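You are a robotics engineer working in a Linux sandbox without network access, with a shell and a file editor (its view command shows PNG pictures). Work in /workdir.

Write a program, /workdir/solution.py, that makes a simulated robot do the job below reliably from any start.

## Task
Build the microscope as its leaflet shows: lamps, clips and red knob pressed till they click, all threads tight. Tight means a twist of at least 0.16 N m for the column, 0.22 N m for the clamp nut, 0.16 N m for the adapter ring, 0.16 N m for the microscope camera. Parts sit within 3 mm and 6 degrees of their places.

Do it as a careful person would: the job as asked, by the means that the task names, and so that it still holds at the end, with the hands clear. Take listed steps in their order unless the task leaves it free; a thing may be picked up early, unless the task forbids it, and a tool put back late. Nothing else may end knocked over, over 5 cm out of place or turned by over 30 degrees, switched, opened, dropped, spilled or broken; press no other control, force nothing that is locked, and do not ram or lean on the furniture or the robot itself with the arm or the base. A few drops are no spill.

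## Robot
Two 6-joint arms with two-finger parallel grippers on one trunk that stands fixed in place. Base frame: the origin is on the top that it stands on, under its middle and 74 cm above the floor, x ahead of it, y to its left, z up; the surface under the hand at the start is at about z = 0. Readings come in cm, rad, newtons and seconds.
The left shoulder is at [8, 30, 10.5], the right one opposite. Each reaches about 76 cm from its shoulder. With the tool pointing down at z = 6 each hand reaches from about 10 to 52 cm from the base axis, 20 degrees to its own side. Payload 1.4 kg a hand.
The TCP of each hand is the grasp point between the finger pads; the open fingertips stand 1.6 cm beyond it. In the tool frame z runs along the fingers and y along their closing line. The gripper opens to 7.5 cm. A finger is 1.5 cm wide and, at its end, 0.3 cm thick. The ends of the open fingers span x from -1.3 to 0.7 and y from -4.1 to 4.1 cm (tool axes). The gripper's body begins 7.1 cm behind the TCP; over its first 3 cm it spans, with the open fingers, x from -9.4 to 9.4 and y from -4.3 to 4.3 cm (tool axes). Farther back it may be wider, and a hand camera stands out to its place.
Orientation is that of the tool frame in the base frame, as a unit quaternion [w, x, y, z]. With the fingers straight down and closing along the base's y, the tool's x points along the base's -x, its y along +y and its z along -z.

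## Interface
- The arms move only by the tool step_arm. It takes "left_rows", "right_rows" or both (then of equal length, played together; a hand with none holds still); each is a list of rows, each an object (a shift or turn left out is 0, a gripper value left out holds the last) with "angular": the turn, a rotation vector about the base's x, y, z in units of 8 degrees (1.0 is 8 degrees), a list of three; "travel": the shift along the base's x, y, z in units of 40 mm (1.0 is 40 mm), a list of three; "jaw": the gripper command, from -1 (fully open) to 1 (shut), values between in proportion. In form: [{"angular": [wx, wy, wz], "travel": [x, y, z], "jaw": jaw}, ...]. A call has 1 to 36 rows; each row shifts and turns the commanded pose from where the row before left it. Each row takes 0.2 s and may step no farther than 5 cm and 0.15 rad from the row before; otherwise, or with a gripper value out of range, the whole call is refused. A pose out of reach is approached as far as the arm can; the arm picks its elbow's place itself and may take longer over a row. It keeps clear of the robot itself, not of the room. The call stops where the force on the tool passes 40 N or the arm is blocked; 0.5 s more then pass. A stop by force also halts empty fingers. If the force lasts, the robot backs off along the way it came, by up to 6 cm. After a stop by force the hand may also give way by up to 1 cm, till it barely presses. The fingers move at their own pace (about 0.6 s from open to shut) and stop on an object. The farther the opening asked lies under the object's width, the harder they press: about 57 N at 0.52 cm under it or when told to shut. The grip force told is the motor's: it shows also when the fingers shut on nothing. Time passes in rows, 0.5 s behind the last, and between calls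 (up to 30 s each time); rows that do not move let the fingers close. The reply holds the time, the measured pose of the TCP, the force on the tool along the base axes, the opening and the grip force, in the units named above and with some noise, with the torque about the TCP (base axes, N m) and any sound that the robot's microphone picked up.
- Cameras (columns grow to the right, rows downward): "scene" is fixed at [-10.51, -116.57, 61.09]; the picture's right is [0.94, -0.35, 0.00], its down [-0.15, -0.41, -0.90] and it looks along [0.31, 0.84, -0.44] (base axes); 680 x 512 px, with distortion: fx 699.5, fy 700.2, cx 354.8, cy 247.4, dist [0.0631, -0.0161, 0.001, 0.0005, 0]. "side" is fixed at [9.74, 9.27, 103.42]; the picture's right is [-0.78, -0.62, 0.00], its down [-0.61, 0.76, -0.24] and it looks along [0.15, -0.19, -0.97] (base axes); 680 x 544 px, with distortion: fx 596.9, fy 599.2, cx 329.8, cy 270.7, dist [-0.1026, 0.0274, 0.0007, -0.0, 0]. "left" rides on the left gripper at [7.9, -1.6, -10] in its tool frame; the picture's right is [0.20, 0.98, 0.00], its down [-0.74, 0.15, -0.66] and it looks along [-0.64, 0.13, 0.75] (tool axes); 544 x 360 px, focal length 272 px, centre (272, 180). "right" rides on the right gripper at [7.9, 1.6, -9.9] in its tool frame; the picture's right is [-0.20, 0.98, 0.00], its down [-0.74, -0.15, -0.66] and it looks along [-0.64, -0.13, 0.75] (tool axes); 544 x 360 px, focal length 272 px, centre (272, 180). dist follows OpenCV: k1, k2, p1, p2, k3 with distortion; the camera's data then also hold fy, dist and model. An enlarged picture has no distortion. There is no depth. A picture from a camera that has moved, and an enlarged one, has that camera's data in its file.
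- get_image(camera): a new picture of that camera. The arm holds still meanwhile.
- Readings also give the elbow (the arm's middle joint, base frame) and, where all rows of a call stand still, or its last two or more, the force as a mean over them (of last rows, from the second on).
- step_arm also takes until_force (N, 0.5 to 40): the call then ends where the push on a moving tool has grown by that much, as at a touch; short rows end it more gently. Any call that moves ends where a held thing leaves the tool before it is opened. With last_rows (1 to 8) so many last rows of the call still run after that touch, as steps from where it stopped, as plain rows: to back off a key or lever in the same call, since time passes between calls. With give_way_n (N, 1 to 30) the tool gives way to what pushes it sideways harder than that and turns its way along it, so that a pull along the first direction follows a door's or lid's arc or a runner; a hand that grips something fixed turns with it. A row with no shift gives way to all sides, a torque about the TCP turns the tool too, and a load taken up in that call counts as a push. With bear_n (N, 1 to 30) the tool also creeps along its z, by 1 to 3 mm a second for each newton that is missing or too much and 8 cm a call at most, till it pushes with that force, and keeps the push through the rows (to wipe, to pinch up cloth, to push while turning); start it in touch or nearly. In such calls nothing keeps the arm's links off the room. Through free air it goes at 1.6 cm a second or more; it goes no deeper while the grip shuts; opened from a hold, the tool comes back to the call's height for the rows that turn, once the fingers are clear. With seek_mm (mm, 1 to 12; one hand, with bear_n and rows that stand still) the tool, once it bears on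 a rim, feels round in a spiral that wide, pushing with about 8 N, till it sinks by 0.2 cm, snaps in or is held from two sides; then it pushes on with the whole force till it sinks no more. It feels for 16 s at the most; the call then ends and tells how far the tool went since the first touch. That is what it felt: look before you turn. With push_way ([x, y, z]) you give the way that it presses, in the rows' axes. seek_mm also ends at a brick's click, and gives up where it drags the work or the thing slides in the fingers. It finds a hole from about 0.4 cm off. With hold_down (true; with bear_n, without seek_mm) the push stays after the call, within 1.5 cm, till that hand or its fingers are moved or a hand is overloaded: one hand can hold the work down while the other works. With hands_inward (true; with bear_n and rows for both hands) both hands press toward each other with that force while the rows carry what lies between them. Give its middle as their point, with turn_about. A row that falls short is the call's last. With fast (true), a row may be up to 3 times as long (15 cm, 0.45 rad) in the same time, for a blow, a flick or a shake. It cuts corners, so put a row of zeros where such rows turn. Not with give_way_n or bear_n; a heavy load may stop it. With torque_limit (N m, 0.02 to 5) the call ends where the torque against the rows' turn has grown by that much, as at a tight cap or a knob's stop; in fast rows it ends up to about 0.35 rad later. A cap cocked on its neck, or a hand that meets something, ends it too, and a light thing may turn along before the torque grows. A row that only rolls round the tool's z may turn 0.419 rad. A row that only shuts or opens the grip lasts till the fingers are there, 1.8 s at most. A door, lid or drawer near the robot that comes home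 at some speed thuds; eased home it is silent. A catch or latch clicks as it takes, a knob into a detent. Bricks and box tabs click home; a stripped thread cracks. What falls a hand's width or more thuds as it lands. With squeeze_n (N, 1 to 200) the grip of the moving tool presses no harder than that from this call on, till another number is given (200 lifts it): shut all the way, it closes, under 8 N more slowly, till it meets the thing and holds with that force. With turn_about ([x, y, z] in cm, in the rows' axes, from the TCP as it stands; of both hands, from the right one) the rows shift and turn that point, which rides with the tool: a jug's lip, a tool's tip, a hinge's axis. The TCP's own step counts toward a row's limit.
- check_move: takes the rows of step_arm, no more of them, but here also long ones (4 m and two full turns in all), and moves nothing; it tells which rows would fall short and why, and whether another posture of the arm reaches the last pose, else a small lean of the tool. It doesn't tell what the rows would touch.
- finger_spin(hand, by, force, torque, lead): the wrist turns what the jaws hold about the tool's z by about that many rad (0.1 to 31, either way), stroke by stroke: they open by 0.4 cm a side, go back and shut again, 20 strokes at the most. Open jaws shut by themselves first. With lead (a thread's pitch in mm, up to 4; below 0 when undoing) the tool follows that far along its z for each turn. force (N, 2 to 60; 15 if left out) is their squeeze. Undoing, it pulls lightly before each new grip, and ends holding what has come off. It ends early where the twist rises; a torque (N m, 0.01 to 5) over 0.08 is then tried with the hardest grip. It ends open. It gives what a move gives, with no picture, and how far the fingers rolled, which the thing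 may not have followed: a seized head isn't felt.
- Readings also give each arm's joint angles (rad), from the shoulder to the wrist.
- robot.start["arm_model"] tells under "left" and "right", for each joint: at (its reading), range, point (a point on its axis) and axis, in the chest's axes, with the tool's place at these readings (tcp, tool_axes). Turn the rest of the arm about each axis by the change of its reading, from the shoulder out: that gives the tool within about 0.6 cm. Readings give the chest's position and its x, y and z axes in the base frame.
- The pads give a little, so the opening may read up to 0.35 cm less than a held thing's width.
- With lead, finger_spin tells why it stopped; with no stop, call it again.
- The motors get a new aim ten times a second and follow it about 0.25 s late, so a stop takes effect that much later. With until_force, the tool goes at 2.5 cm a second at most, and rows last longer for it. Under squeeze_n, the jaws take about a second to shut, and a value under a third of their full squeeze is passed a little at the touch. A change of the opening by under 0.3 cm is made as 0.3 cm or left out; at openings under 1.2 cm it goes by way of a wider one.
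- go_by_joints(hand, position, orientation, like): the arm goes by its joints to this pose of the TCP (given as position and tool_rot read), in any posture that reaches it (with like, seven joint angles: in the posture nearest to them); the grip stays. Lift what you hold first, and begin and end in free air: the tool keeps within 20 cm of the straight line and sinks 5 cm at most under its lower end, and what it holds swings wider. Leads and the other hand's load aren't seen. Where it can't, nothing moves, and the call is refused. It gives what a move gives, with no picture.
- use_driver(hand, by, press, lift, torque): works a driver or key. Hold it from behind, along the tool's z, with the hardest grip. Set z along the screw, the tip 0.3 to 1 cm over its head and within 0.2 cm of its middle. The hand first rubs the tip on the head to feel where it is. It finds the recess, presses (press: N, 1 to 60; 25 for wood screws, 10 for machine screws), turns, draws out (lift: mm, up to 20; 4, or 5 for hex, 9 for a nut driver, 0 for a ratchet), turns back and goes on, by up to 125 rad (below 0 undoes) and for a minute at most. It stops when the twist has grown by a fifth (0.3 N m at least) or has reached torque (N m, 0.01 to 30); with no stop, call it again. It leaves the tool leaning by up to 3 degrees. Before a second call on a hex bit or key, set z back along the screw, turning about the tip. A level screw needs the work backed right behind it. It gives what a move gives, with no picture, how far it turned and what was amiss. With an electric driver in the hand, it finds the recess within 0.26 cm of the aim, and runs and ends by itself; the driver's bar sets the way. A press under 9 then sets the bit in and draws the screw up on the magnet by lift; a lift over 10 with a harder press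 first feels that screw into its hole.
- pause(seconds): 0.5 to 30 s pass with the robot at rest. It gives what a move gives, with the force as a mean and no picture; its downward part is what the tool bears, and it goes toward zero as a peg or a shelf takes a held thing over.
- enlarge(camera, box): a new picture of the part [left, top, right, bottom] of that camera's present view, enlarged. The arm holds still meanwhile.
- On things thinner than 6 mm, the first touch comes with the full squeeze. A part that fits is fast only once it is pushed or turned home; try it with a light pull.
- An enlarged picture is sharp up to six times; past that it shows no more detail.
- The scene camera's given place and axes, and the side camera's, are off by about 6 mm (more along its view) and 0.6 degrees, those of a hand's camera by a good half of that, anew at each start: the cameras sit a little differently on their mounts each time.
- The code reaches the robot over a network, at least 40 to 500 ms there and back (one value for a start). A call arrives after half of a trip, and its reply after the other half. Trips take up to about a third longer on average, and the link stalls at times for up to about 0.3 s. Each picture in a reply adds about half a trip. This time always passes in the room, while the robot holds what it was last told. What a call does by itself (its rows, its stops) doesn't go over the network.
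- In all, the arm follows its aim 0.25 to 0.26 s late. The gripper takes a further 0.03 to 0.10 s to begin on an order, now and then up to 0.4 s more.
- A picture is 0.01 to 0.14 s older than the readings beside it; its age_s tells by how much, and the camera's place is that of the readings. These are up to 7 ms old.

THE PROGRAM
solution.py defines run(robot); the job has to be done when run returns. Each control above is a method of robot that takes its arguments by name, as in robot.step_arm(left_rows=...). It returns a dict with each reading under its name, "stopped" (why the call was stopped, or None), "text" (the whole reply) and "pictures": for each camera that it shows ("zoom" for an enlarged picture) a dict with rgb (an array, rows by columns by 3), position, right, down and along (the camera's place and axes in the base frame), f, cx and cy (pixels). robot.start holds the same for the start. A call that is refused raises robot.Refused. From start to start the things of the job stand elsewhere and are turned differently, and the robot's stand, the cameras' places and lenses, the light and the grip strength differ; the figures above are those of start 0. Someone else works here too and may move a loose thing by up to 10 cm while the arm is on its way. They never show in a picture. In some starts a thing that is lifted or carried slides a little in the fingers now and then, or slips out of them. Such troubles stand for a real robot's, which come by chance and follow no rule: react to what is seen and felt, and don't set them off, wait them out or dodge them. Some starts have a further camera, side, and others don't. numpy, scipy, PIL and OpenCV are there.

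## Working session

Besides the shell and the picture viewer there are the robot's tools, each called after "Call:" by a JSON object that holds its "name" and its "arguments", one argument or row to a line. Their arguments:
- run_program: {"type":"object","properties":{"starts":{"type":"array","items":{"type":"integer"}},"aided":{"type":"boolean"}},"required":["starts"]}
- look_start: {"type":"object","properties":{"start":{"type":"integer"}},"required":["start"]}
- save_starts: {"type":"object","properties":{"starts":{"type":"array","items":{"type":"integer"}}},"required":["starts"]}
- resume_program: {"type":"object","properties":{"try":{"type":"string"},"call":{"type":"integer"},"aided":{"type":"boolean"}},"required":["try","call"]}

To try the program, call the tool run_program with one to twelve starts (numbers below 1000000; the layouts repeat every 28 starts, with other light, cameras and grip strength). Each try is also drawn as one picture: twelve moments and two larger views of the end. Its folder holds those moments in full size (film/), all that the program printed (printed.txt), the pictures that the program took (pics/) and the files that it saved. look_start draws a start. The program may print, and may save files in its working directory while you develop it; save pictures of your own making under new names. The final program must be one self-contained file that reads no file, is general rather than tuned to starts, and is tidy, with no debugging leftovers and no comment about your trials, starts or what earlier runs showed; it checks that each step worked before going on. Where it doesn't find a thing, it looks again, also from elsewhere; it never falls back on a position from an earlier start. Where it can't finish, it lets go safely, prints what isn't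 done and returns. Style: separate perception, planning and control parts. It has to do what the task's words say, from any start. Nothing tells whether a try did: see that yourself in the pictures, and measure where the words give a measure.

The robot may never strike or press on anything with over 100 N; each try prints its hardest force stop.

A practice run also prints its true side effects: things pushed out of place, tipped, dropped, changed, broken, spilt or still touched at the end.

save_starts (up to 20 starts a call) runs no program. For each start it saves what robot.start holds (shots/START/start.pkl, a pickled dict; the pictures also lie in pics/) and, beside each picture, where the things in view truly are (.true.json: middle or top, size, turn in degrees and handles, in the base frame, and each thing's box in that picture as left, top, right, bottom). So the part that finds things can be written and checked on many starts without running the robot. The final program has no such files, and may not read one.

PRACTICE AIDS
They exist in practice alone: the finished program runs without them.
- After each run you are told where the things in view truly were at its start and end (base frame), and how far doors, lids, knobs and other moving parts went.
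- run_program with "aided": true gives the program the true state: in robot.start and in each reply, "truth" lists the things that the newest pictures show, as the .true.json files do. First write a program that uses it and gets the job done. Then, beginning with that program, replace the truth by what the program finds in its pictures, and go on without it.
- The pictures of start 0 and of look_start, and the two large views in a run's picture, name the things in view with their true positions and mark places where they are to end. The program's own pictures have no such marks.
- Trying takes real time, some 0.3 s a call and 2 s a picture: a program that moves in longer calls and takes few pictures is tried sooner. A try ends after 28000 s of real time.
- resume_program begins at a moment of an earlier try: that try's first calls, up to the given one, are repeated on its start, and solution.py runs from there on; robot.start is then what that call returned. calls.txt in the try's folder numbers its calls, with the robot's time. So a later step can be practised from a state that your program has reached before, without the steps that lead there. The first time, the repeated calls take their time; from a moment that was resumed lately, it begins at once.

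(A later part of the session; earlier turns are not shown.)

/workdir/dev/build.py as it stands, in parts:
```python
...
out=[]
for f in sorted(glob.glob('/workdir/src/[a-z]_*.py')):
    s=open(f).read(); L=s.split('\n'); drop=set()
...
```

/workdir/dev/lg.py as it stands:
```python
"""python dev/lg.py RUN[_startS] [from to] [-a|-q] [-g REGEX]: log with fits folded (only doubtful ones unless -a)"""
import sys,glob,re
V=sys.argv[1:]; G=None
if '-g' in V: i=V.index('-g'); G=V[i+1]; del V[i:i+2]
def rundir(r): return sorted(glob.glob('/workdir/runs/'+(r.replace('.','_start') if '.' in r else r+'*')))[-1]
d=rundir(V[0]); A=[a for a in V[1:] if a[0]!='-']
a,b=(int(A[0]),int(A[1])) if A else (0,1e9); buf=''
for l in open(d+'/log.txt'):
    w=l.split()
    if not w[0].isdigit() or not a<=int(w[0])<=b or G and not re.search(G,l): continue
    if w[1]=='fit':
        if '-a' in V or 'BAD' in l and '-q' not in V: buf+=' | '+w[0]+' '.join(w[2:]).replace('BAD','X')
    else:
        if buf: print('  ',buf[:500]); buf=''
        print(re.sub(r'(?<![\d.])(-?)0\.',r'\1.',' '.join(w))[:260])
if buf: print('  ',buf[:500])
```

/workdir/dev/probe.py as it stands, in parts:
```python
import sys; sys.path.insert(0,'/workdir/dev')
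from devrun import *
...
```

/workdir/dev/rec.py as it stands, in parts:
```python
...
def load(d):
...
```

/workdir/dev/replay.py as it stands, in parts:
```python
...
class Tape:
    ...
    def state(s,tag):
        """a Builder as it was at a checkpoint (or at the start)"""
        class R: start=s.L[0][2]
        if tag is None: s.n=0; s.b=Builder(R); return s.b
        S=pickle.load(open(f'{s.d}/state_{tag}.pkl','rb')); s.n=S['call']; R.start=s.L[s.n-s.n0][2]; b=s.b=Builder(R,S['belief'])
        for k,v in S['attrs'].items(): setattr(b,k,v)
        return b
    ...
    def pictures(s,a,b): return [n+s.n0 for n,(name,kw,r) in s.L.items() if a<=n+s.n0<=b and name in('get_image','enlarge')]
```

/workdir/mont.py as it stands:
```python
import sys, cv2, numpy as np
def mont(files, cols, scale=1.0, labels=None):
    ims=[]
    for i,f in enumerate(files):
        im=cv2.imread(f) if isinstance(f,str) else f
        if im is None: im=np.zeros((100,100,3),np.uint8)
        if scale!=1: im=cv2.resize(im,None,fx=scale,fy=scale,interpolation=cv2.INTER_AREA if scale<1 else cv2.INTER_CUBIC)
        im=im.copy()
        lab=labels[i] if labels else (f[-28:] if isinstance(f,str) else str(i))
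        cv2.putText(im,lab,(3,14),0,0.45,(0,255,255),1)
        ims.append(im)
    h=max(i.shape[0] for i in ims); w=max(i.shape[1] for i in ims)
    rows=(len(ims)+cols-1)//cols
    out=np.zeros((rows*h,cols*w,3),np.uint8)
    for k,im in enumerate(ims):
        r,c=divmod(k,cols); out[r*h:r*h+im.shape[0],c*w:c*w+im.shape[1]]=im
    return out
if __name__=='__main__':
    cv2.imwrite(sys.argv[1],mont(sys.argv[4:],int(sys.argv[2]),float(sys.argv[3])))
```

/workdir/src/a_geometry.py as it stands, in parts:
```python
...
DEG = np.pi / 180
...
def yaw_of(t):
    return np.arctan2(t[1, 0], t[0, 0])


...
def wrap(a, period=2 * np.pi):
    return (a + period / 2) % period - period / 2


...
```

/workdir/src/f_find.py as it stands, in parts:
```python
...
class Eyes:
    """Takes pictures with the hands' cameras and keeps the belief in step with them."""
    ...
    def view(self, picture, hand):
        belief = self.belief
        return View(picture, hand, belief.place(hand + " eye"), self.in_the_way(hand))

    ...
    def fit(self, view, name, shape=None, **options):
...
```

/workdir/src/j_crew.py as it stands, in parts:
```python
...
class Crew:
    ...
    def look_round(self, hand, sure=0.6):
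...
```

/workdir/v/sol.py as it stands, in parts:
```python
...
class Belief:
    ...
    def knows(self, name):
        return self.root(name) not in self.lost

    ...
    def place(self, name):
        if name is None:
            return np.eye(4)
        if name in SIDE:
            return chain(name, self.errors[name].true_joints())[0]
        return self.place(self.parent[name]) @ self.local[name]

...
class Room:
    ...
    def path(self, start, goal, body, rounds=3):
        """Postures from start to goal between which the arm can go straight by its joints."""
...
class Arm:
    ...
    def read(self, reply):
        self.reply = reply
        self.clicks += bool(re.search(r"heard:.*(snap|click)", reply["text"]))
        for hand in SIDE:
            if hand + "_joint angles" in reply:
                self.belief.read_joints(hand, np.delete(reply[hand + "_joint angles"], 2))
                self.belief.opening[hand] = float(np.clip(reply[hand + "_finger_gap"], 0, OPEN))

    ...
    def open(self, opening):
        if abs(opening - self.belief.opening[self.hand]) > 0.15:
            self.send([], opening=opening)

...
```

```bash
cd /workdir; python dev/lg.py 045.9 690 1211 -q | cut -c1-170 | head -330
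```

```text
690 aligned [-.04 .05 2.3 .19 .15 -.03]
691 lowered .69 [-.08 .12 1.27 .47 -.11 -.01] [ 1.6 -1.2 1.2]
692 nudged [-.09 -.03 .23 -1.19 .69 .04] [ .22 -1.5 1.18]
693 lowered .00 [ . .05 .19 -.06 .19 -.03] [-.4 -.4 .6]
695 squaring [ .01 .03 .27 .03 .06 -.04]
698 let go [ .01 .03 .27 .03 .06 -.04]
699 END screen bracket [-.08 . .13 -.53 3.03 -.05]
699 SAVED screen bracket wall 1176 cpu 153
701 TAKE washer right 28.00 72.00 -.30 (0, 0)
707 at grasp [-.05 -.08 .05 .36 -. .22]
708 width 2.68 3.00
710 in hand True [ .04 .08 -.02 -.01 -.01 .27] force [-.7 -.2 -1.4]
714 remeasured right 1 [ .38 -.01 2.94 -.62 .02 -.82]
717 remeasured left 1 [ .27 -.09 3.02 -.7 -.12 -.56]
721 aligned [ .06 .02 2.12 .1 -.18 -.2 ]
722 lowered .90 [ .02 -.03 1.09 .35 -.28 .07] [.6 .8 1.7]
723 lowered .90 [ .02 -.03 1.09 .35 -.28 .07] [1.8 .7 1.7]
726 let go [ .02 -.03 1.09 .35 -.28 .07]
728 END washer [.03 .01 .11 1.92 1.55 .02]
728 SAVED washer wall 1232 cpu 158
730 TAKE nut left 42.00 .00 .50 (0, 0)
736 at grasp [ .06 -.03 -.02 -.11 -.07 -.05]
737 width 3.46 3.60
739 in hand True [ .09 .01 .07 .21 .58 -.14] force [ .4 . -1.6]
743 remeasured left 1 [ .19 .21 2.68 -.11 .28 .58]
746 remeasured right 1 [ .17 .14 2.71 -.33 .14 .4 ]
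751 aligned [ . -.01 1.77 .03 -.34 .02]
752 lowered .65 [ .07 -.03 1.05 -.21 -.97 .01] [ 1.1 -2. 3.2]
753 nudged [ .04 -.12 .53 -.4 -.59 .05] [ .98 -.5 1.8 ]
756 let go [ .04 -.12 .53 -.4 -.59 .05]
758 END nut [ .03 -.03 .97 .3 -.19 -. ]
760 TAKE screen bracket right 49.00 180.00 .25 (9.5, 0)
765 at grasp [-.06 -.02 . -.22 .11 .2 ]
766 width 2.21 2.30
768 remeasured right 1 [-.16 .01 .48 1.4 9.24 -.62]
771 remeasured left 1 [-.08 .04 .47 1.39 9.29 -.53]
776 squaring [-.05 -.01 .16 .23 .29 .09]
776 TURN nut left 56.00 114.00 .50
784 turn 114.00 .04 [-1.8 -.8 .8] .69 3.48
787 turn 114.00 .04 [-2.6 -.6 .5] .69 3.51
790 turn 114.00 .07 [-2.4 .4 .9] .66 3.48
793 turn 114.00 .01 [-1.6 1.3 . ] .62 3.46
796 turn 114.00 .01 [-1.8 1.1 1. ] .59 3.46
799 turn 114.00 .10 [-5.6 2.5 -.6] .56 3.48
802 turn 114.00 .03 [-1.9 1.2 1. ] .52 3.48
805 turn 114.00 -.00 [ .1 -.3 1.9] .48 3.51
808 turn 114.00 .05 [-1.6 .1 -.2] .47 3.51
811 turn 114.00 .03 [ .1 .7 -.2] .42 3.48
814 turn 114.00 .03 [-1.3 1.8 .4] .37 3.48
817 turn 114.00 .03 [-1. .5 .9] .34 3.48
820 turn 114.00 .05 [-1.8 .9 .8] .29 3.48
823 turn 114.00 .10 [-3.2 1.4 1. ] .26 3.51
826 turn 114.00 -.00 [-2.2 1. 1. ] .22 3.48
829 turn 28.50 .03 [ .4 -1. 4. ] .15 3.48
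830 turn 28.50 .05 [ .3 -.7 3.1] .15 3.48
831 turn 28.50 .02 [ .4 -.6 1. ] .15 3.48
832 turn 28.50 .04 [-1.6 -.1 1. ] .15 3.48
835 turn 28.50 .02 [ .3 -.3 4.2] .15 3.46
836 turn 28.50 .05 [-2.9 3.3 .4] .15 3.46
837 turn 28.50 .02 [-1.4 1.2 .8] .15 3.46
838 turn 28.50 .04 [-1.1 1.1 -.6] .15 3.46
841 turn 28.50 .10 [ .9 -5.2 5.2] .14 3.46
842 turn 28.50 .10 [ .7 -2.2 2.4] .14 3.46
843 turn 28.50 .06 [.1 1.2 .4] .14 3.46
844 turn 28.50 -.07 [ 4.4 -1.7 6.1] .14 3.46
847 turn 28.50 .05 [ .1 -.5 3.3] .06 3.46
848 turn 28.50 .15 [ 1.7 -2.2 4.7] .06 3.46
849 turn 28.50 .13 [-.5 1. 3.6] .06 3.46
850 turn 28.50 .08 [-3.2 1.7 .2] .06 3.46
853 turn 28.50 .06 [-.2 -.5 2.9] .02 3.48
854 turn 28.50 .05 [-1.9 3.2 1.7] .02 3.48
855 turn 28.50 .24 [-2.8 1.7 1.8] .02 3.48
856 turn 28.50 .30 [-3.4 .6 .7] .02 3.48
859 turn 25.00 .65 [-1.7 -1.3 -.3] .09 3.51
869 ARMS [ .02 .15 -.53 2.42] [-.02 -.15 -.14 2.95] [ .06 -.53 .23 1.11] [.22 .2 .31]
869 REDO focus arm
872 TAKE focus arm left 21.00 60.00 .80 (0, -10.0)
877 at grasp [-.05 -.09 .01 .04 -.5 .15]
878 width 5.15 5.20
880 remeasured left 1 [-.04 .03 -.01 -.15 .35 3.31]
883 remeasured right 1 [-.03 .06 -.04 -.19 .36 3.28]
885 squaring [-.04 .04 -.01 -.11 .31 3.31]
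891 squaring [-.03 .07 .01 -.06 .17 .06]
894 let go [-.03 .07 .01 -.06 .17 .06]
896 END focus arm [ . .04 .05 .16 -.05 .03]
900 ARMS [-.01 -.18 -.82 .3 ] [ .03 .19 -.04 -.23] [-. -.56 -.12 -2.02] [.13 .15 .38]
900 REDO screen bracket
903 TAKE screen bracket right 21.00 .00 -1.10 (13.5, .88)
908 at grasp [-.09 -.04 .02 .05 -.3 .01]
909 width 1.72 1.76
911 remeasured right 1 [-.2 -.1 .13 -1.75 .35 -1.76]
914 remeasured left 1 [-.21 .06 .06 -.89 .03 -2.62]
916 squaring [-.23 .07 .05 -.71 .04 -2.7 ]
922 squaring [-.25 .08 .05 -.71 . .1 ]
925 let go [-.25 .08 .05 -.71 . .1 ]
927 END screen bracket [-.12 -.07 .11 -.26 .17 .74]
931 ARMS [-.01 -.25 -.85 2.95] [ .01 -.07 -.18 2.9 ] [ .11 -.65 -.01 .36] [.17 .2 .65]
935 ARMS [-. -.31 -.78 2.97] [ .01 -.11 -.21 2.91] [ .1 -.77 .29 1.18] [.13 .15 .22]
935 REDO lamp bracket
937 TAKE lamp bracket left 70.00 36.00 .25 (0, -10.0)
943 at grasp [ . .02 .05 .05 .01 -.08]
944 width 6.50 6.60
946 remeasured left 1 [-.01 -.04 .02 -.51 2.1 2.98]
949 remeasured right 1 [-.02 -.05 .04 -.36 2.05 2.96]
951 squaring [-.02 -.05 .05 -.34 2.04 2.95]
957 squaring [ .02 -.01 .02 .17 .1 .08]
960 let go [ .02 -.01 .02 .17 .1 .08]
962 END lamp bracket [ .02 -.03 .02 .07 .33 .37]
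966 ARMS [ .02 -.04 .08 -.14] [.02 .22 . . ] [ .08 -.7 .42 -.83] [.14 .14 .51]
970 ARMS [ .02 -.02 -.02 -.14] [ .02 .21 -.03 .05] [ .07 -.79 .34 -1.38] [.12 .12 .23]
970 REDO screen bracket
972 TAKE screen bracket right 7.00 180.00 -1.10 (13.5, .88)
979 at grasp [-.06 .01 .04 .02 .14 -.11]
980 width 1.69 1.76
982 remeasured right 1 [ . .04 .01 .02 .16 -2.04]
985 remeasured left 1 [-.02 .08 .01 -.6 .08 -1.97]
987 squaring [-.02 .07 . -.53 .06 -1.93]
991 squaring [-.02 .2 -.06 -.37 -.07 -.2 ]
994 let go [-.02 .2 -.06 -.37 -.07 -.2 ]
996 END screen bracket [-.13 .1 -.02 -.14 .14 .44]
1000 ARMS [ .01 -.12 -.31 1.59] [ .01 .11 -.19 2.28] [-.01 -.73 .23 1.32] [.14 .15 .47]
1004 ARMS [ .01 -.13 -.3 1.54] [ .01 .09 -.19 2.18] [-.01 -.81 .06 .55] [.12 .13 .28]
1004 REDO focus arm
1007 TAKE focus arm left 49.00 96.00 .80 (0, -10.0)
1015 at grasp [-.17 .01 -.12 .25 -.04 -.27]
1016 width 5.12 5.20
1018 remeasured left 1 [-.05 -.03 .07 .3 .29 2.22]
1021 remeasured right 1 [. .03 .09 .15 .1 2.05]
1023 squaring [-.01 .03 .07 .08 .08 2.05]
1030 squaring [-.02 .04 .06 .12 .18 .16]
1033 let go [-.02 .04 .06 .12 .18 .16]
1035 END focus arm [-.01 .03 -. -.06 .02 .02]
1035 TROUBLE the focus arm doesn't stay true
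1035 SAVED trouble1035 wall 2614 cpu 229
1041 ARMS [ .03 -.23 -.71 -.26] [-.01 -.24 -.17 -.34] [ .01 -.79 -.19 -2.09] [.16 .16 .42]
1041 REDO screen bracket
1044 TAKE screen bracket left .00 180.00 -1.10 (13.5, .88)
1052 at grasp [ .01 -.06 .05 .11 -.2 .28]
1053 width 1.69 1.76
1055 remeasured left 1 [-.08 .1 .09 -.15 .44 -2.27]
1058 remeasured right 1 [-.05 .06 .03 -.44 .19 -2.2 ]
1060 squaring [-.07 .06 .03 -.4 .26 -2.15]
1065 squaring [-.08 .03 .04 -.35 -.01 -.01]
1068 let go [-.08 .03 .04 -.35 -.01 -.01]
1070 END screen bracket [-.08 .05 .05 -.3 -.14 -.29]
1074 ARMS [ .03 -.3 -.61 .99] [-.02 -.34 .04 1.25] [ .05 -.59 .12 .02] [.15 .17 .26]
1074 REDO focus arm
1077 TAKE focus arm right 21.00 84.00 .80 (0, -10.0)
1083 at grasp [-.01 .02 .04 -.03 .06 . ]
1084 width 5.12 5.20
1086 remeasured right 1 [-.01 .03 -.02 -.34 .12 1.35]
1089 remeasured left 1 [-.02 .03 -.02 -.35 .12 1.41]
1091 squaring [-.02 .03 -.02 -.36 .07 1.4 ]
1099 squaring [ . .02 -.04 -.42 .09 -.12]
1102 let go [ . .02 -.04 -.42 .09 -.12]
1104 END focus arm [-.02 .06 .01 -.09 -.55 .09]
1108 ARMS [ .02 -.14 -.18 -.11] [-. -.07 -.4 .1 ] [ .02 -.56 . -1.42] [.15 .18 .21]
1108 REDO screen bracket
1111 TAKE screen bracket left -7.00 .00 -1.10 (13.5, .88)
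1119 at grasp [-.05 -.54 .07 .37 .13 .54]
1120 width 1.69 1.76
1122 remeasured left 1 [-.05 .04 -.03 -.37 -.19 -1.42]
1124 remeasured right 0 [-.05 .04 -.03 -.37 -.19 -1.42]
1126 TROUBLE the base is not where it should be
1126 SAVED trouble1126 wall 2866 cpu 250
1133 looking for base [28.75 -6. . ]
1138 looking for base [22 24 0]
1139 looking for base [38 24 0]
1140 looking for base [22 8 0]
1141 looking for base [38 8 0]
1142 looking for base [22 -8 0]
1143 looking for base [38 -8 0]
1144 looking for base [ 22 -24 0]
1145 looking for base [ 38 -24 0]
1146 looking for base [ 22 -40 0]
1147 looking for base [ 38 -40 0]
1148 looking for base [22 24 0]
1149 looking for base [38 24 0]
1150 looking for base [22 8 0]
1151 looking for base [38 8 0]
1152 looking for base [22 -8 0]
1153 looking for base [38 -8 0]
1154 looking for base [ 22 -24 0]
1155 looking for base [ 38 -24 0]
1156 looking for base [ 22 -40 0]
1157 looking for base [ 38 -40 0]
1158 looking for base [22 24 0]
1159 looking for base [38 24 0]
1160 looking for base [22 8 0]
1161 looking for base [38 8 0]
1162 looking for base [22 -8 0]
1163 looking for base [38 -8 0]
1164 looking for base [ 22 -24 0]
1165 looking for base [ 38 -24 0]
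1166 looking for base [ 22 -40 0]
1167 looking for base [ 38 -40 0]
1168 TROUBLE the base is not to be found
1168 SAVED trouble1168 wall 3377 cpu 291
1173 looking for base [22 24 0]
1174 looking for base [38 24 0]
1175 looking for base [22 8 0]
1176 looking for base [38 8 0]
1177 looking for base [22 -8 0]
1178 looking for base [38 -8 0]
1179 looking for base [ 22 -24 0]
1180 looking for base [ 38 -24 0]
1181 looking for base [ 22 -40 0]
1182 looking for base [ 38 -40 0]
1183 looking for base [22 24 0]
1184 looking for base [38 24 0]
1185 looking for base [22 8 0]
1186 looking for base [38 8 0]
1187 looking for base [22 -8 0]
1188 looking for base [38 -8 0]
1189 looking for base [ 22 -24 0]
1190 looking for base [ 38 -24 0]
1191 looking for base [ 22 -40 0]
1192 looking for base [ 38 -40 0]
1193 looking for base [22 24 0]
1194 looking for base [38 24 0]
1195 looking for base [22 8 0]
1196 looking for base [38 8 0]
1197 looking for base [22 -8 0]
1198 looking for base [38 -8 0]
1199 looking for base [ 22 -24 0]
1200 looking for base [ 38 -24 0]
1201 looking for base [ 22 -40 0]
1202 looking for base [ 38 -40 0]
1203 TROUBLE the base is not to be found
1203 SAVED trouble1203 wall 3473 cpu 331
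1205 TROUBLE the left hand was stopped: joint 4 at its end (1 is at the shoulder)
1205 SAVED trouble1205 wall 3475 cpu 331
1207 TROUBLE the left hand was stopped: joint 4 at its end (1 is at the shoulder)
1207 SAVED trouble1207 wall 3476 cpu 331
1209 TROUBLE the left hand was stopped: joint 4 at its end (1 is at the shoulder)
1209 SAVED trouble1209 wall 3476 cpu 331
1211 TROUBLE the left hand was stopped: joint 4 at its end (1 is at the shoulder)
1211 SAVED trouble1211 wall 3477 cpu 331
1211 SAVED crash wall 3477 cpu 331
```

```bash
cd /workdir; cat > dev/yaws.py <<'E'
"""python dev/yaws.py RUN.START from to [step]: yaw of the arms against the base, per picture that shows both"""
import sys,glob,os; sys.path[:0]=['/workdir/dev','/workdir/src']
from rec import *
from a_geometry import *
d=sorted(glob.glob('/workdir/runs/'+sys.argv[1].replace('.','_start')+'*'))[-1]; L=load(d); n0=int(open(d+'/n0').read()) if os.path.exists(d+'/n0') else 0
a,b=int(sys.argv[2]),int(sys.argv[3]); step=int(sys.argv[4]) if len(sys.argv)>4 else 1
V={}
for e in L:
    if e[1]=='note' and a<=e[2]['n']+n0<=b and e[2]['share']>0.7 and len(e[2]['ok'])>80: V.setdefault(e[2]['n']+n0,{})[e[2]['name']]=e[2]['place']
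last=-99
for n,v in V.items():
    if 'base' in v and len(set(v)&{'lamp bracket','focus arm','screen bracket'})>=1 and n>=last+step:
        last=n; y=yaw_of(v['base'])
        print(n,'base %.2f %.2f %.1f |'%(*v['base'][:2,3],y/DEG),*['%5.1f'%(wrap(yaw_of(v[k])-y)/DEG) if k in v else '    -' for k in('lamp bracket','focus arm','screen bracket')])
E
python dev/yaws.py 045.9 530 870 5; python dev/lg.py 045.7 545 1140 -g 'ARMS|REDO|TROUBLE|SAVED|TURN|RATCH|let go' | cut -c1-150
```

```text
536 base 28.81 -5.99 -93.9 |   0.2     -     -
585 base 29.00 -5.81 -94.1 |   0.2     -     -
604 base 28.69 -6.01 -93.9 |   0.1  11.6     -
612 base 28.85 -6.02 -94.0 |     -  11.9     -
665 base 28.74 -5.91 -93.9 |   0.3     -  -7.2
867 base 29.01 -5.87 -94.2 |   2.8   3.3   1.8
545 SAVED focus arm wall 907 cpu 120
599 let go [.01 .05 .37 .22 .21 .08]
601 SAVED screen bracket wall 981 cpu 130
629 let go [ .02 .11 .68 -.27 -.03 .02]
631 SAVED washer wall 1024 cpu 135
678 let go [-.03 .06 .87 .07 -. -.17]
701 TURN nut left 63.00 96.00 .50
809 ARMS [ .04 -.13 .21 -1.1 ] [-.01 -.35 .07 -.19] [ .08 -1.04 .28 .43] [.2 .2 .56]
813 ARMS [ .04 -.18 .17 -1.08] [-. -.38 .04 -.17] [ .08 -1.31 .18 .12] [.16 .16 .32]
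813 SAVED nut wall 1993 cpu 168
846 let go [-.04 -.14 .2 -.69 -.23 -.46]
848 SAVED lens wall 2056 cpu 174
855 TROUBLE the left hand was stopped: the arm would meet the robot's body
855 SAVED trouble855 wall 2063 cpu 176
886 let go [-.04 .02 .34 -.22 -.52 . ]
888 TURN adapter left 70.00 132.00 .25
956 SAVED adapter wall 2525 cpu 189
963 TROUBLE the left hand was stopped: the arm would meet the robot's body
963 SAVED trouble963 wall 2533 cpu 192
997 let go [-.03 .04 .29 .21 -.37 .14]
999 RATCHET .00 102.00 88.00 276.00
999 TURN camera right 56.00 102.00 2.80
1129 ARMS [ .05 -.23 .01 -6.36] [ . .01 .14 -9.08] [ .03 .21 .37 -6.04] [.27 .18 .71]
1133 ARMS [ .04 .04 -.22 -6.48] [-. .15 .21 -9.05] [ .03 -.03 .22 -6.74] [.2 .14 .3 ]
1133 REDO focus arm
1133 TROUBLE no way to take the focus arm
1133 SAVED trouble1133 wall 3195 cpu 222
1139 ARMS [ .04 .06 -.01 -6.87] [ .01 .2 .22 -9.13] [ .03 -.19 .46 -6.06] [.17 .15 .75]
```

```bash
cd /workdir; python dev/lg.py 045.5 585 1400 -g 'ARMS|REDO|TROUBLE|SAVED|TURN|RATCH|let go' | cut -c1-150; python dev/yaws.py 045.7 505 820 8
```

```text
586 let go [ .02 . .16 -. -.57 -.01]
588 SAVED focus arm wall 1010 cpu 144
602 TROUBLE the left arm was stopped on its way: stopped in row 5 (left hand): the held thing left the tool; the commanded pose is now the measured on
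602 SAVED trouble602 wall 1026 cpu 149
645 let go [-.05 -.02 .2 -.03 .24 -. ]
647 SAVED screen bracket wall 1078 cpu 159
653 TROUBLE the right hand was stopped: the arm would meet the robot's body
653 SAVED trouble653 wall 1084 cpu 161
682 let go [-.05 .01 .98 -.15 .18 .01]
684 SAVED washer wall 1122 cpu 165
710 let go [-.01 . .67 .11 .17 .16]
734 TURN nut left 56.00 108.00 .50
832 ARMS [ . -.36 -.22 -2.23] [-.04 -.26 .03 1.41] [ .05 -.85 .3 1.4 ] [.22 .21 .34]
832 REDO lamp bracket
859 let go [ .01 -.18 -.09 .08 .41 -.07]
865 ARMS [ .01 -.56 .03 -.37] [ .01 -.6 .1 2.92] [ .04 -1.23 -.31 2.44] [.19 .19 .65]
869 ARMS [ .01 -.41 -. -.2 ] [ .01 -.36 .1 3.2 ] [ .04 -1.22 -.06 2.89] [.15 .15 .24]
869 REDO focus arm
895 let go [ .04 -.08 .08 -.37 .15 .13]
901 ARMS [-. -.43 -.46 -2.7 ] [-.05 -.41 .11 .12] [ .03 -.99 . -.2 ] [.13 .16 .46]
905 ARMS [-. -.36 -.45 -2.62] [-.04 -.38 .11 .15] [ .03 -.93 .01 -.24] [.11 .14 .22]
905 REDO lamp bracket
929 let go [ .01 -.02 -.02 -.23 -.01 -.05]
935 ARMS [ . -.07 -.01 -.13] [-.02 -.17 .06 2.7 ] [ .04 -1.26 -.06 .74] [.14 .15 .51]
939 ARMS [ . -.15 -.09 -.12] [-.02 -.2 -.01 2.67] [ .04 -1.02 .12 1.74] [.12 .13 .18]
939 REDO focus arm
965 let go [ .03 .01 -.02 -.35 .26 .19]
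971 ARMS [-.01 .05 -.11 -2.87] [ .03 .2 -.45 .3 ] [ .03 -.93 .52 .73] [.15 .21 .48]
975 ARMS [-.01 -.11 -.22 -2.71] [ .03 .08 -.4 .29] [ .03 -.96 .23 .12] [.13 .17 .32]
975 REDO lamp bracket
1000 let go [-. .03 -. -.44 -.11 -.32]
1002 TROUBLE the lamp bracket doesn't stay true
1002 SAVED trouble1002 wall 2605 cpu 250
1008 ARMS [ .01 -.4 -.26 -.89] [ .03 .17 -.01 1.24] [ .03 -.91 .01 1.05] [.15 .15 .46]
1012 ARMS [ . -.3 -.23 -.85] [.03 .16 .04 1.29] [ .03 -.9 -.04 .84] [.13 .13 .22]
1012 REDO focus arm
1032 let go [ .26 -.06 .08 .27 .37 .13]
1038 ARMS [-. -.21 -.34 -.91] [ .04 .04 -. 1.16] [ .02 -.84 -.36 .32] [.15 .17 .47]
1042 ARMS [-. -.13 -.41 -.78] [.03 .07 .05 1.29] [ .02 -.79 -.28 .61] [.13 .15 .23]
1042 REDO focus arm
1073 let go [-.07 .02 .04 .01 -.21 .03]
1079 ARMS [-.02 -.17 .01 .71] [ .02 -. .04 .3 ] [ .03 -.93 .04 -.46] [.23 .17 .5 ]
1083 ARMS [-.02 -.7 -.29 .47] [ .01 -.03 .03 .33] [ .03 -.93 .06 -.38] [.19 .15 .18]
1083 SAVED nut wall 2802 cpu 274
1118 let go [ .03 -.05 .3 -.35 -.04 -.25]
1120 SAVED lens wall 2879 cpu 280
1127 TROUBLE the left hand was stopped: the arm would meet the robot's body
1127 SAVED trouble1127 wall 2889 cpu 282
1156 let go [-.02 .06 .27 .05 .06 .06]
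1158 TURN adapter left 63.00 126.00 .25
1235 SAVED adapter wall 3359 cpu 297
1237 TROUBLE the left arm was stopped on its way: the arm would meet the robot's body
1237 SAVED trouble1237 wall 3362 cpu 298
1266 let go [ .03 -.09 .28 -.2 .09 -.16]
1268 RATCHET .00 96.00 88.00 324.00
1268 TURN camera right 56.00 96.00 2.80
1362 TROUBLE the right hand was stopped: joint 4 at its end (1 is at the shoulder)
1362 SAVED trouble1362 wall 3927 cpu 320
1365 TROUBLE the right hand was stopped: joint 4 at its end (1 is at the shoulder)
1365 SAVED trouble1365 wall 3929 cpu 320
1368 RATCHET .00 102.00 88.00 336.00
1368 TURN camera right 56.00 102.00 2.80
1380 TROUBLE no way to take the lens
1380 SAVED trouble1380 wall 3999 cpu 326
1384 RATCHET .00 102.00 88.00 348.00
1384 TURN camera right 56.00 102.00 2.80
509 base 36.21 -6.85 -81.9 |  -0.4     -     -
521 base 36.30 -6.90 -82.1 |  -0.6  -6.4     -
571 base 36.09 -6.96 -81.8 |     -     -  -8.1
581 base 36.11 -6.81 -81.9 |     -     -  -8.3
684 base 36.22 -6.79 -82.0 |  -1.0     -  -0.6
807 base 36.28 -6.81 -82.3 |  -0.4   0.3   0.0
```

```bash
cd /workdir; cat > dev/yaws2.py <<'E'
"""python dev/yaws2.py RUN.START from to [step]: world yaw of the arms and base in fits"""
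import sys,glob,os; sys.path[:0]=['/workdir/dev','/workdir/src']
from rec import *
from a_geometry import *
d=sorted(glob.glob('/workdir/runs/'+sys.argv[1].replace('.','_start')+'*'))[-1]; L=load(d); n0=int(open(d+'/n0').read()) if os.path.exists(d+'/n0') else 0
a,b=int(sys.argv[2]),int(sys.argv[3]); step=int(sys.argv[4]) if len(sys.argv)>4 else 1
V={}
for e in L:
    if e[1]=='note' and a<=e[2]['n']+n0<=b and e[2]['share']>0.6 and len(e[2]['ok'])>40: V.setdefault((e[2]['n']+n0)//step*step,{}).setdefault(e[2]['name'],[]).append(yaw_of(e[2]['place'])/DEG)
for n,v in V.items(): print(n,*['%6.1f'%np.median(v[k]) if k in v else '     -' for k in('base','lamp bracket','focus arm','screen bracket')],end=' || ' if list(V).index(n)%3<2 else '\n')
print()
E
python dev/yaws2.py 045.7 810 1135 10; python dev/lg.py 045.7 1040 1130 -q | cut -c1-100 | paste - - ; python dev/yaws2.py 045.5 540 835 10;  python dev/yaws2.py 045.9 630 870 10; python dev/yaws2.py 045.5 1080 1400 10
```

```text
810  -81.9  -83.0  -82.0  -81.7 || 820  -81.9      -  -82.3  -81.4 || 830      -  -83.3  -82.4  -81.8
840      -      -      -  -81.9 || 850      -      -      -      - || 860  -82.4      -      -      -
870  -82.1  -83.8  -82.5  -81.3 || 880      -      -  -82.3  -80.9 || 890      -      -  -82.2  -81.1
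900      -      -      -  -82.3 || 910      -      -      -  -83.6 || 920      -      -      -  -84.1
930      -      -      -  -87.3 || 940      -      -      -  -85.0 || 950      -  -83.8  -85.4  -84.6
960  -82.0  -84.0      -      - || 970  -82.0      -  -86.3  -84.2 || 980      -      -  -86.4  -84.7
990      -      -  -86.1  -84.7 || 1000      -      -  -86.2  -84.8 || 1010      -      -      -      -
1020      -      -  -86.9      - || 1030      -      -      -      - || 1040      -      -  -88.1      -
1050      -      -      -      - || 1060      -      -  -90.0      - || 1070      -      -      -      -
1080      -      -  -91.1      - || 1090      -      -      -      - || 1110      -      -  -92.3  -89.1
1120  -82.0  -88.3  -91.1  -89.1 || 1130  -82.0  -88.5  -91.1  -88.6 || 
1042 turn 30.33 .04 [ . -.3 2.9] .15 4.75	1043 turn 30.33 .03 [-1.8 -1.8 1.5] .15 4.75
1044 turn 30.33 .12 [-.2 -3.2 . ] .15 4.75	1047 turn 30.24 .08 [-.2 -.4 2.5] .15 4.75
1048 turn 30.24 .13 [-1.2 -2.4 -.7] .15 4.75	1049 turn 30.24 .02 [-.7 -.3 .5] .15 4.75
1052 turn 30.22 .08 [ .5 -.7 2.8] .05 4.75	1053 turn 30.22 .10 [-1.1 -1.7 .3] .05 4.75
1054 turn 30.22 .04 [-.8 -1.5 .9] .05 4.75	1057 turn 30.25 .05 [.5 .3 3.1] .09 4.75
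1058 turn 30.25 .06 [-.5 -1.8 .5] .09 4.75	1059 turn 30.25 .06 [-.2 -2.1 .6] .09 4.75
1062 turn 30.34 .08 [-.6 -.2 1.9] .06 4.75	1063 turn 30.34 .11 [-.8 -1.7 1.1] .06 4.75
1064 turn 30.34 .09 [-.2 -.5 1.5] .06 4.75	1067 turn 30.44 .08 [.7 . 2.5] .05 4.75
1068 turn 30.44 .09 [-.8 -2.2 .4] .05 4.75	1069 turn 30.44 .04 [-1.3 -1. 1. ] .05 4.75
1072 turn 30.47 .07 [ .2 -.2 2.6] .05 4.75	1073 turn 30.47 .14 [-1.8 -2. -.4] .05 4.75
1074 turn 30.47 .06 [-.1 -1.3 .6] .05 4.75	1077 turn 30.01 .04 [.4 .8 2.8] .04 4.79
1078 turn 30.01 .03 [-.4 -.2 .8] .04 4.79	1079 turn 30.01 .03 [-.6 -.6 1.2] .04 4.79
1084 turn -8.88 .01 [-1.1 .1 1.5] .05 4.79	1086 TAKE lens left 88.00 276.00 6.20 (0, 0)
1092 at grasp [-.03 -.01 .01 .07 -.14 .31]	1093 width 4.32 4.40
1094 turn 9.27 .18 [ .4 -.2 2.3] .06 4.79	1095 turn 9.27 .22 [ .6 -.4 2.3] .06 4.75
1096 turn 9.27 .30 [ .6 -.9 1.7] .06 4.75	1097 turn 9.27 .26 [.9 .1 2.6] .06 4.75
1098 turn 9.27 .48 [ 1.2 -.9 3.3] .06 4.75	1101 turn -46.36 .14 [-3.4 .1 -.3] .06 4.75
1102 width 4.36 4.40	1103 turn 9.27 .29 [.9 .2 2.2] .06 4.75
1104 turn 9.27 .69 [ 3.8 -1.3 3.9] .06 4.79	1114 askew 67.67
1115 turn 67.67 .03 [-.2 .2 2.1] .03 4.75	1119 askew -1.69
1120 turn -1.69 -.00 [.1 1.5 4.3] .04 4.79	1122 askew 1.43
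1129 ARMS [ .05 -.23 .01 -6.36] [ . .01 .14 -9.08] [ .03 .21 .37 -6.04] [.27 .18 .71]	
540  -91.4  -91.4  -87.5      - || 550  -91.4  -91.4  -87.4      - || 560  -91.4  -91.4  -91.5      -
570      -      -  -91.0      - || 580      -      -  -91.1      - || 590      -      -      -  -94.1
600      -      -      -  -94.5 || 610      -      -      -  -95.5 || 620      -      -  -90.8  -91.3
630      -      -  -90.7  -91.1 || 640      -      -  -90.8  -91.3 || 650      -      -      -      -
660      -      -      -  -92.0 || 670      -      -      -  -91.1 || 680      -      -  -90.9  -91.0
690      -      -      -  -91.3 || 700      -      -      -  -91.2 || 710      -      -  -90.5  -91.3
720      -      -  -90.6  -90.1 || 730      -      -  -90.9  -90.5 || 740      -      -      -      -
750      -      -      -      - || 760      -      -  -90.7      - || 770      -      -  -90.8      -
780      -      -  -90.7      - || 790      -      -  -90.8      - || 800      -      -  -90.8      -
810      -      -  -90.9      - || 820      -      -  -90.8      - || 830  -90.9  -93.2  -89.5  -89.4

630      -      -  -93.7      - || 640  -93.9      -      -      - || 650  -93.9  -94.0      -  -92.0
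660  -93.9  -93.6  -93.2 -101.0 || 670      -      -      -  -97.3 || 680      -      -  -92.9  -93.4
690      -      -  -92.7  -93.5 || 700      -      -      -      - || 710      -      -  -93.3  -93.2
720      -      -  -92.9  -93.0 || 730      -      -      -      - || 740      -      -      -  -93.4
750      -      -      -      - || 760      -  -93.4  -92.9  -94.6 || 770      -      -  -93.1  -94.1
780      -      -      -      - || 790      -      -  -93.2      - || 800      -      -  -93.3      -
810      -      -  -93.4      - || 820      -      -  -93.4      - || 830      -      -  -93.4      -
840      -      -  -93.5      - || 850      -      -  -93.4      - || 860  -94.1  -91.5  -91.0  -92.7

1080  -91.2  -90.8  -90.9  -91.6 || 1090      -      -  -91.7  -91.2 || 1100      -      -  -91.4  -91.4
1110      -      -  -91.3  -91.7 || 1120  -91.3      -  -91.4  -91.6 || 1130  -91.3      -      -      -
1140  -91.2  -92.6  -91.9  -92.2 || 1150      -      -  -91.9  -92.3 || 1160      -      -  -92.0  -92.3
1170      -      -      -  -92.5 || 1180      -      -      -  -93.8 || 1190      -      -      -  -94.4
1200      -      -      -  -94.4 || 1210      -      -      -  -94.4 || 1220      -      -      -  -95.5
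1230      -      -  -94.1  -96.1 || 1240  -91.6  -93.6      -      - || 1250      -      -  -95.3  -95.5
1260      -      -      -      - || 1270      -      -  -95.4  -95.7 || 1280      -      -      -      -
1290      -      -      -      - || 1300      -      -      -      - || 1310      -      -      -      -
1320      -      -      -      - || 1330      -      -      -      - || 1340      -      -      -      -
1350      -      -      -      - || 1370      -      -      -      - || 1380      -      -      -      -
1390      -      -      -      - || 
```

```bash
cd /workdir; python dev/lg.py 045.10 0 30 | cut -c1-200; python dev/lg.py 045.10 405 470 -q| cut -c1-200 | grep -v "looking for"; python dev/ov.py 045.10 5 7 9 21 23 25 -p
```

```text
5 found base [ 37.22 -6.72 . -.01 . -97.35]
5 found camera [13.29 13.87 -. -.02 .02 76.66]
7 found screen bracket [ 45.05 22.51 -. .06 . -82.2 ]
7 found lens [36.14 22.53 -. .02 .01 . ]
7 found collar [20.96 18.69 -. . . .08]
7 found knob [33.19 16.25 -. -. . -.04]
7 found spacer [26.56 15.5 -. .02 . -.04]
7 found nut [36.46 7.95 -. -. . -.01]
7 found adapter [16.05 24.68 . -. . .18]
    | 9l nut 66 0.30/0.5 X | 11l nut 38 0.50/0.4 X | 13l nut 59 0.35/1.6 X
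13 found focus arm [ 30.97 -23.63 . -.01 -.01 -90.98]
    | 15r nut 72 0.15/0.6 X | 17r nut 53 0.25/0.7 X
17 found tray [ 28.86 -38.95 . .04 -.07 -95.33]
    | 17r nut 53 0.28/0.7 X | 19r monitor 247 0.65/1.1 X | 19r washer 61 0.66/1.6 X
19 looking for lamp bracket [22 24 0]
    | 21l nut 50 0.19/0.1 X
21 looking for lamp bracket [38 24 0]
23 looking for lamp bracket [22 8 0]
    | 25l nut 73 0.18/0.7 X
25 looking for lamp bracket [38 8 0]
    | 27l nut 71 0.27/0.5 X
27 looking for lamp bracket [22 -8 0]
29 looking for lamp bracket [38 -8 0]
409 TROUBLE the lamp bracket is not to be found
409 SAVED trouble409 wall 700 cpu 192
461 found lamp bracket [ 35.94 6.67 -. . -.01 -92.96]
463 TAKE knob left 14.00 336.00 .40 (0, 0)
468 at grasp [ .02 -.09 -.05 .25 -.22 -.46]
469 width 2.06 2.22
```

View /workdir/v/a.png

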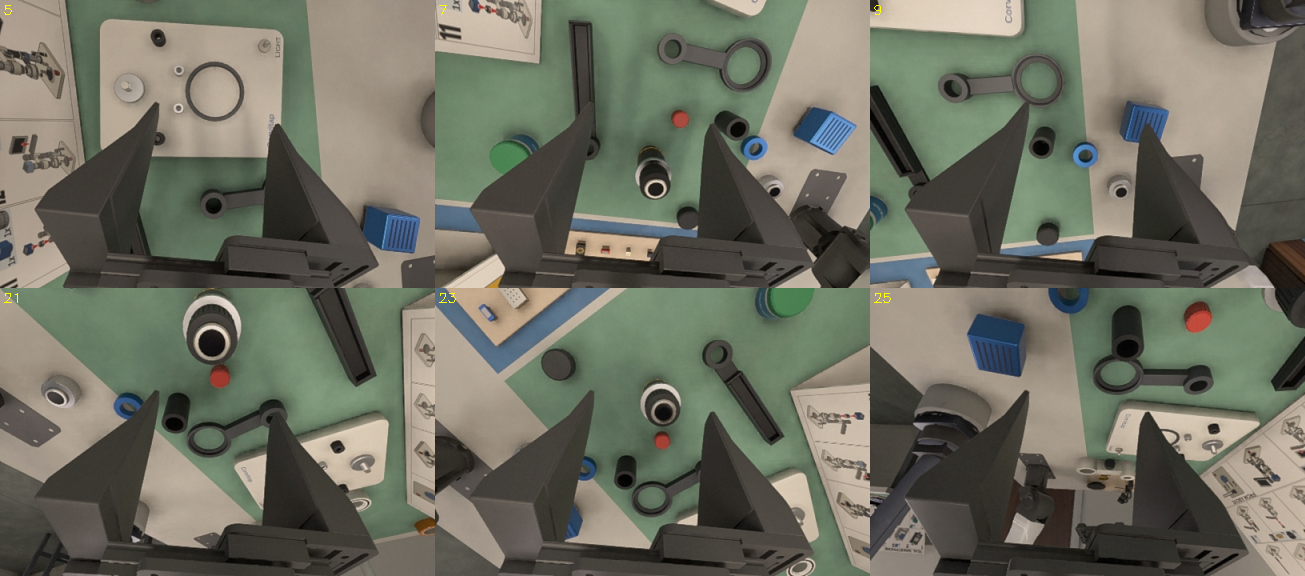

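```bash
cd /workdir; cat t17.py dev/replay.py t14.py t21.py
```

```text
import sys; sys.path.insert(0,'dev')
from replay import *
for run in sys.argv[1:]:
    T=Tape(run); b=T.state(None); B=b.belief; t0=time.time(); end=pickle.load(open(T.d+'/state_survey.pkl','rb'))['call']; s=''
    for n in T.pictures(0,end):
        v=T.view(n); b.eyes.picture=lambda h:v; b.look_round(v.hand); s+=f' {len(B.names())}'
    print(run,s,[n for n in ON_TABLE if not B.knows(n)],'%.0fs'%(time.time()-t0))
"""dev only: feed recorded replies back to the program"""
import sys,glob; sys.path[:0]=['/workdir/dev','/workdir']
from devrun import *
from rec import load,pic
def rundir(r): return sorted(glob.glob('/workdir/runs/'+(r.replace('.','_start') if '.' in r else r+'*')))[-1]
class Done(Exception): pass
class Tape:
    def __init__(s,run):
        s.d=rundir(run); s.L={n:(name,kw,r) for n,name,kw,r in load(s.d) if name!='note'}; s.n0=int(open(s.d+'/n0').read()) if os.path.exists(s.d+'/n0') else 0
    def state(s,tag):
        """a Builder as it was at a checkpoint (or at the start)"""
        class R: start=s.L[0][2]
        if tag is None: s.n=0; s.b=Builder(R); return s.b
        S=pickle.load(open(f'{s.d}/state_{tag}.pkl','rb')); s.n=S['call']; R.start=s.L[s.n-s.n0][2]; b=s.b=Builder(R,S['belief'])
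        for k,v in S['attrs'].items(): setattr(b,k,v)
        return b
    def view(s,n):
        """the picture of call n, with the joints read up to there"""
        for k in range(s.n+1,n+1): s.b.arms['left'].read(s.L[k-s.n0][2])
        s.n=n; name,kw,r=s.L[n-s.n0]; return s.b.eyes.view(pic(list(r['pictures'].values())[0]),kw['camera'])
    def pictures(s,a,b): return [n+s.n0 for n,(name,kw,r) in s.L.items() if a<=n+s.n0<=b and name in('get_image','enlarge')]
import sys,glob; sys.path.insert(0,'dev')
from devrun import *
from fake import Fake
def offline(run,tag='crash'):
    d=sorted(glob.glob('/workdir/runs/'+(run.replace('.','_start') if '.' in run else run+'*')))[-1]; S=pickle.load(open(f'{d}/state_{tag}.pkl','rb'))
    S['belief'].lost=getattr(S['belief'],'lost',set()); S['attrs'].setdefault('sought',{})
    b=Builder(Fake(0)); b.belief=b.eyes.belief=S['belief']
    for k,v in S['attrs'].items(): setattr(b,k,v)
    for h,a in b.arms.items(): a.belief=b.belief; a.error=b.belief.errors[h]
    return b,b.belief
if __name__=='__main__':
    b,B=offline('026'); l=b.load; room=b.room('left'); body=room.body()
    place=upright(16,2,0,-60*DEG); q=joints_for('left',shifted(place@l.hold,3*EZ)); q0=b.arms['left'].joints
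    print(q0,q,room.clearance(q0,body),room.clearance(q,body),b.room('left',other_arm=False).clearance(q,body), b.arms['right'].tool[:3,3],knuckle_out('left',q))
    for s in np.linspace(0,1,11): print('%.1f'%room.clearance(q0+s*(q-q0),body),end=' ')
    print([(n,B.place(n)[:3,3].round()) for n in B.names() if B.parent[n] is None])
    t=time.time()
    try: print(len(room.path(q0,q,body)))
    except NoWay: print('no')
    print(time.time()-t)
from t3 import *
def built(n,upto):
    b=world(n)
    for k,p in PARTS.items():
        b.put(k,p.seat,spread(.1,1),p.host)
        if k==upto: break
    return b
if __name__=='__main__':
  for n in range(0,28,2):
    b=built(n,'camera'); c=seat_of(b,'nut'); s='%d col %.0f,%.0f yaw %.0f'%(n,c[0,3],c[1,3],yaw_of(c)/DEG)
    for k in ('nut','adapter','camera'):
        b=built(n,k); T=turnings(b,k); s+=' | '+k
        for h in SIDE:
            t=[t for t in T if t.hand==h][:2]; s+=' '+h[0]+','.join('%.0f:%.0f'%(t.lean/DEG,t.length/DEG) for t in t)
    print(s,flush=True)
```

```bash
cd /workdir; cat > t30.py <<'E'
"""replay the survey's pictures and print the merits of the searches"""
import sys; sys.path.insert(0,'dev')
from replay import *
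import f_find
ol=f_find.likeness
def lk(fit,shape,around=()):
    m=ol(fit,shape,around)
    if m>0.25 or cur[0] in want: out.append('%s %.0f,%.0f %.2f(%.2f)'%(cur[0],*fit.place[:2,3],m,fit.share))
    return m
f_find.likeness=lk; cur=[0]; os_=Eyes.search
def se(s,view,name,*a): cur[0]=name; return os_(s,view,name,*a)
Eyes.search=se
run=sys.argv[1]; want=sys.argv[3:]
T=Tape(run); b=T.state(None); B=b.belief
for n in T.pictures(0,int(sys.argv[2])):
    out=[]; v=T.view(n); b.eyes.picture=lambda h:v; b.look_round(v.hand); print(n,' | '.join(out))
print([n for n in ON_TABLE if not B.knows(n)])
E
python t30.py 045.10 19 "lamp bracket"; for s in 5 7 8 9; do python dev/lg.py 045.$s 0 70 -g "found|looking|TROUB" | cut -c1-36 | tr '\n' ';'; echo; done
```

```text
5 base 36,-7 0.76(0.85) | base 36,-7 0.76(0.85) | base 36,-7 0.77(0.85) | lamp bracket 36,8 0.07(0.20) | lamp bracket 27,7 0.04(0.08) | lamp bracket 22,9 0.16(0.28) | camera 13,13 0.32(0.52) | camera 13,14 0.33(0.53) | collar 9,15 0.34(0.51) | collar 11,15 0.34(0.47) | collar 10,15 0.46(0.69)
7 lamp bracket 34,3 0.17(0.24) | lamp bracket 36,8 0.62(0.81) | lamp bracket 27,18 0.08(0.12) | lens 36,22 0.64(0.90) | lens 36,22 0.63(0.89) | camera 13,14 0.73(0.84) | camera 13,14 0.83(0.96) | camera 13,14 0.50(0.58) | collar 21,19 0.80(0.99) | knob 33,16 0.82(0.91) | spacer 27,16 0.74(0.93) | nut 46,9 0.29(0.40) | nut 47,27 0.27(0.37) | adapter 16,25 0.43(0.62)
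9 screen bracket 45,26 0.31(0.60) | ring light 16,24 0.27(0.41) | adapter 16,24 0.67(0.91)
11 screen bracket 45,22 0.75(0.94) | screen bracket 45,22 0.76(0.94) | screen bracket 45,22 0.76(0.94) | ring light 52,-3 0.27(0.40) | ring light 52,-3 0.26(0.38) | ring light 54,-5 0.28(0.39) | nut 29,31 0.52(0.96) | nut 9,22 0.26(0.38)
13 tray 30,-38 0.49(0.70) | focus arm 31,-24 0.59(0.90) | focus arm 31,-22 0.32(0.47) | focus arm 31,-24 0.63(0.89) | ring light 42,-21 0.52(0.70) | ring light 43,-26 0.34(0.47) | ring light 53,-23 0.29(0.41) | nut 41,-20 0.28(0.54)
15 nut 29,31 0.29(0.95)
17 ring light 41,-22 0.42(0.94) | nut 41,-22 0.48(0.83)
19 
['ring light', 'nut']
4 found base [ 28.13 -5.68 -. -.01 -;6 found collar [17.12 11.4 . . .01 -;6 found knob [27.92 15.87 -. . . -.2;6 found spacer [32.39 20.23 -. -. .0;8 found screen bracket [ 44.49 19.76;8 found camera [23.65 24.93 -. . -. ;10 found lamp bracket [ 37.07 8.76 .;12 found tray [ 34.42 -37.16 -. .09 ;12 found focus arm [ 38.42 -19.51 -.;18 looking for ring light [ 51.87 -2;20 looking for ring light [ 44.46 -2;22 found ring light [ 44.56 -21.28 -;22 looking for lens [38.37 27.77 4.6;24 found lens [39.49 27.14 . .04 .03;24 looking for nut [35.8 7.56 1.14];26 looking for nut [22 24 0];28 found nut [29.42 31.11 . . . -.01;28 looking for adapter [36.01 7.56 1;30 looking for adapter [22 24 0];32 looking for adapter [38 24 0];34 looking for adapter [22 8 0];36 looking for adapter [38 8 0];38 looking for adapter [22 -8 0];41 looking for adapter [38 -8 0];43 looking for adapter [ 22 -24 0];45 looking for adapter [ 38 -24 0];47 looking for adapter [ 22 -40 0];49 looking for adapter [ 38 -40 0];51 looking for adapter [22 24 0];53 found adapter [23.17 29.91 . . .0;
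5 found base [ 34.39 -7.48 -. .01 -.;5 found collar [11.13 5.23 -. . . -.;7 found screen bracket [ 41.81 21.97;7 found lens [35.24 22.8 -. .02 .02 ;7 found camera [ 17.27 18.76 -. . -.;7 found knob [30.41 15.81 -. . . .01;7 found spacer [23.91 16.71 -. .01 .;11 found nut [21.39 31.4 -. . .01 -.;11 found adapter [25.47 22.9 . . . -;13 found tray [ 40.35 -39.89 . .01 -;13 found ring light [ 43.86 -23.23 .;16 found focus arm [ 36.01 -21.52 . ;20 looking for lamp bracket [30.8 8.;22 found lamp bracket [ 37.2 8.89 -.;
5 found base [ 38.54 -6.55 . -.01 . ;7 found screen bracket [ 43.3 23.65 ;7 found lens [33.89 23.95 -. .05 .01;7 found camera [ 14.82 17.26 -. -.01;7 found collar [22.39 19.5 -. . . .1;7 found knob [36.43 17.23 -. -. -. -;7 found spacer [31.03 16.9 -. .01 -.;7 found nut [33.49 9.71 -. . . -.99];13 found focus arm [ 35.05 -20.89 . ;17 found tray [ 37.17 -37.73 -. .01 ;17 found ring light [ 42.06 -21.47 -;19 looking for lamp bracket [22 24 0;21 looking for lamp bracket [38 24 0;23 looking for lamp bracket [22 8 0];25 looking for lamp bracket [38 8 0];27 looking for lamp bracket [22 -8 0;29 looking for lamp bracket [38 -8 0;31 looking for lamp bracket [ 22 -24;33 looking for lamp bracket [ 38 -24;35 looking for lamp bracket [ 22 -40;37 looking for lamp bracket [ 38 -40;39 looking for lamp bracket [22 24 0;41 found adapter [25.08 28.67 . .01 ;41 looking for lamp bracket [38 24 0;43 looking for lamp bracket [22 8 0];45 looking for lamp bracket [38 8 0];47 looking for lamp bracket [22 -8 0;50 found lamp bracket [ 32.17 8.81 -;
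5 found base [ 28.55 -5.69 -. -. -.0;5 found collar [12.07 6.07 -. . . -.;7 found screen bracket [ 42.99 24.05;7 found camera [ 12.76 15.82 -. -.01;7 found knob [49.69 11.66 -. -. -. .;7 found spacer [31.35 15.63 -. .01 .;11 found lamp bracket [ 33.89 7.84 -;11 found lens [31.13 21.71 -. -.01 .;11 found nut [30.26 30.51 . . -. .16;11 found adapter [22.24 24.91 -. . -;13 found focus arm [ 35.66 -19.43 -.;17 found tray [ 28.63 -38.23 -. .05 ;17 found ring light [ 43.12 -21.35 -;
```

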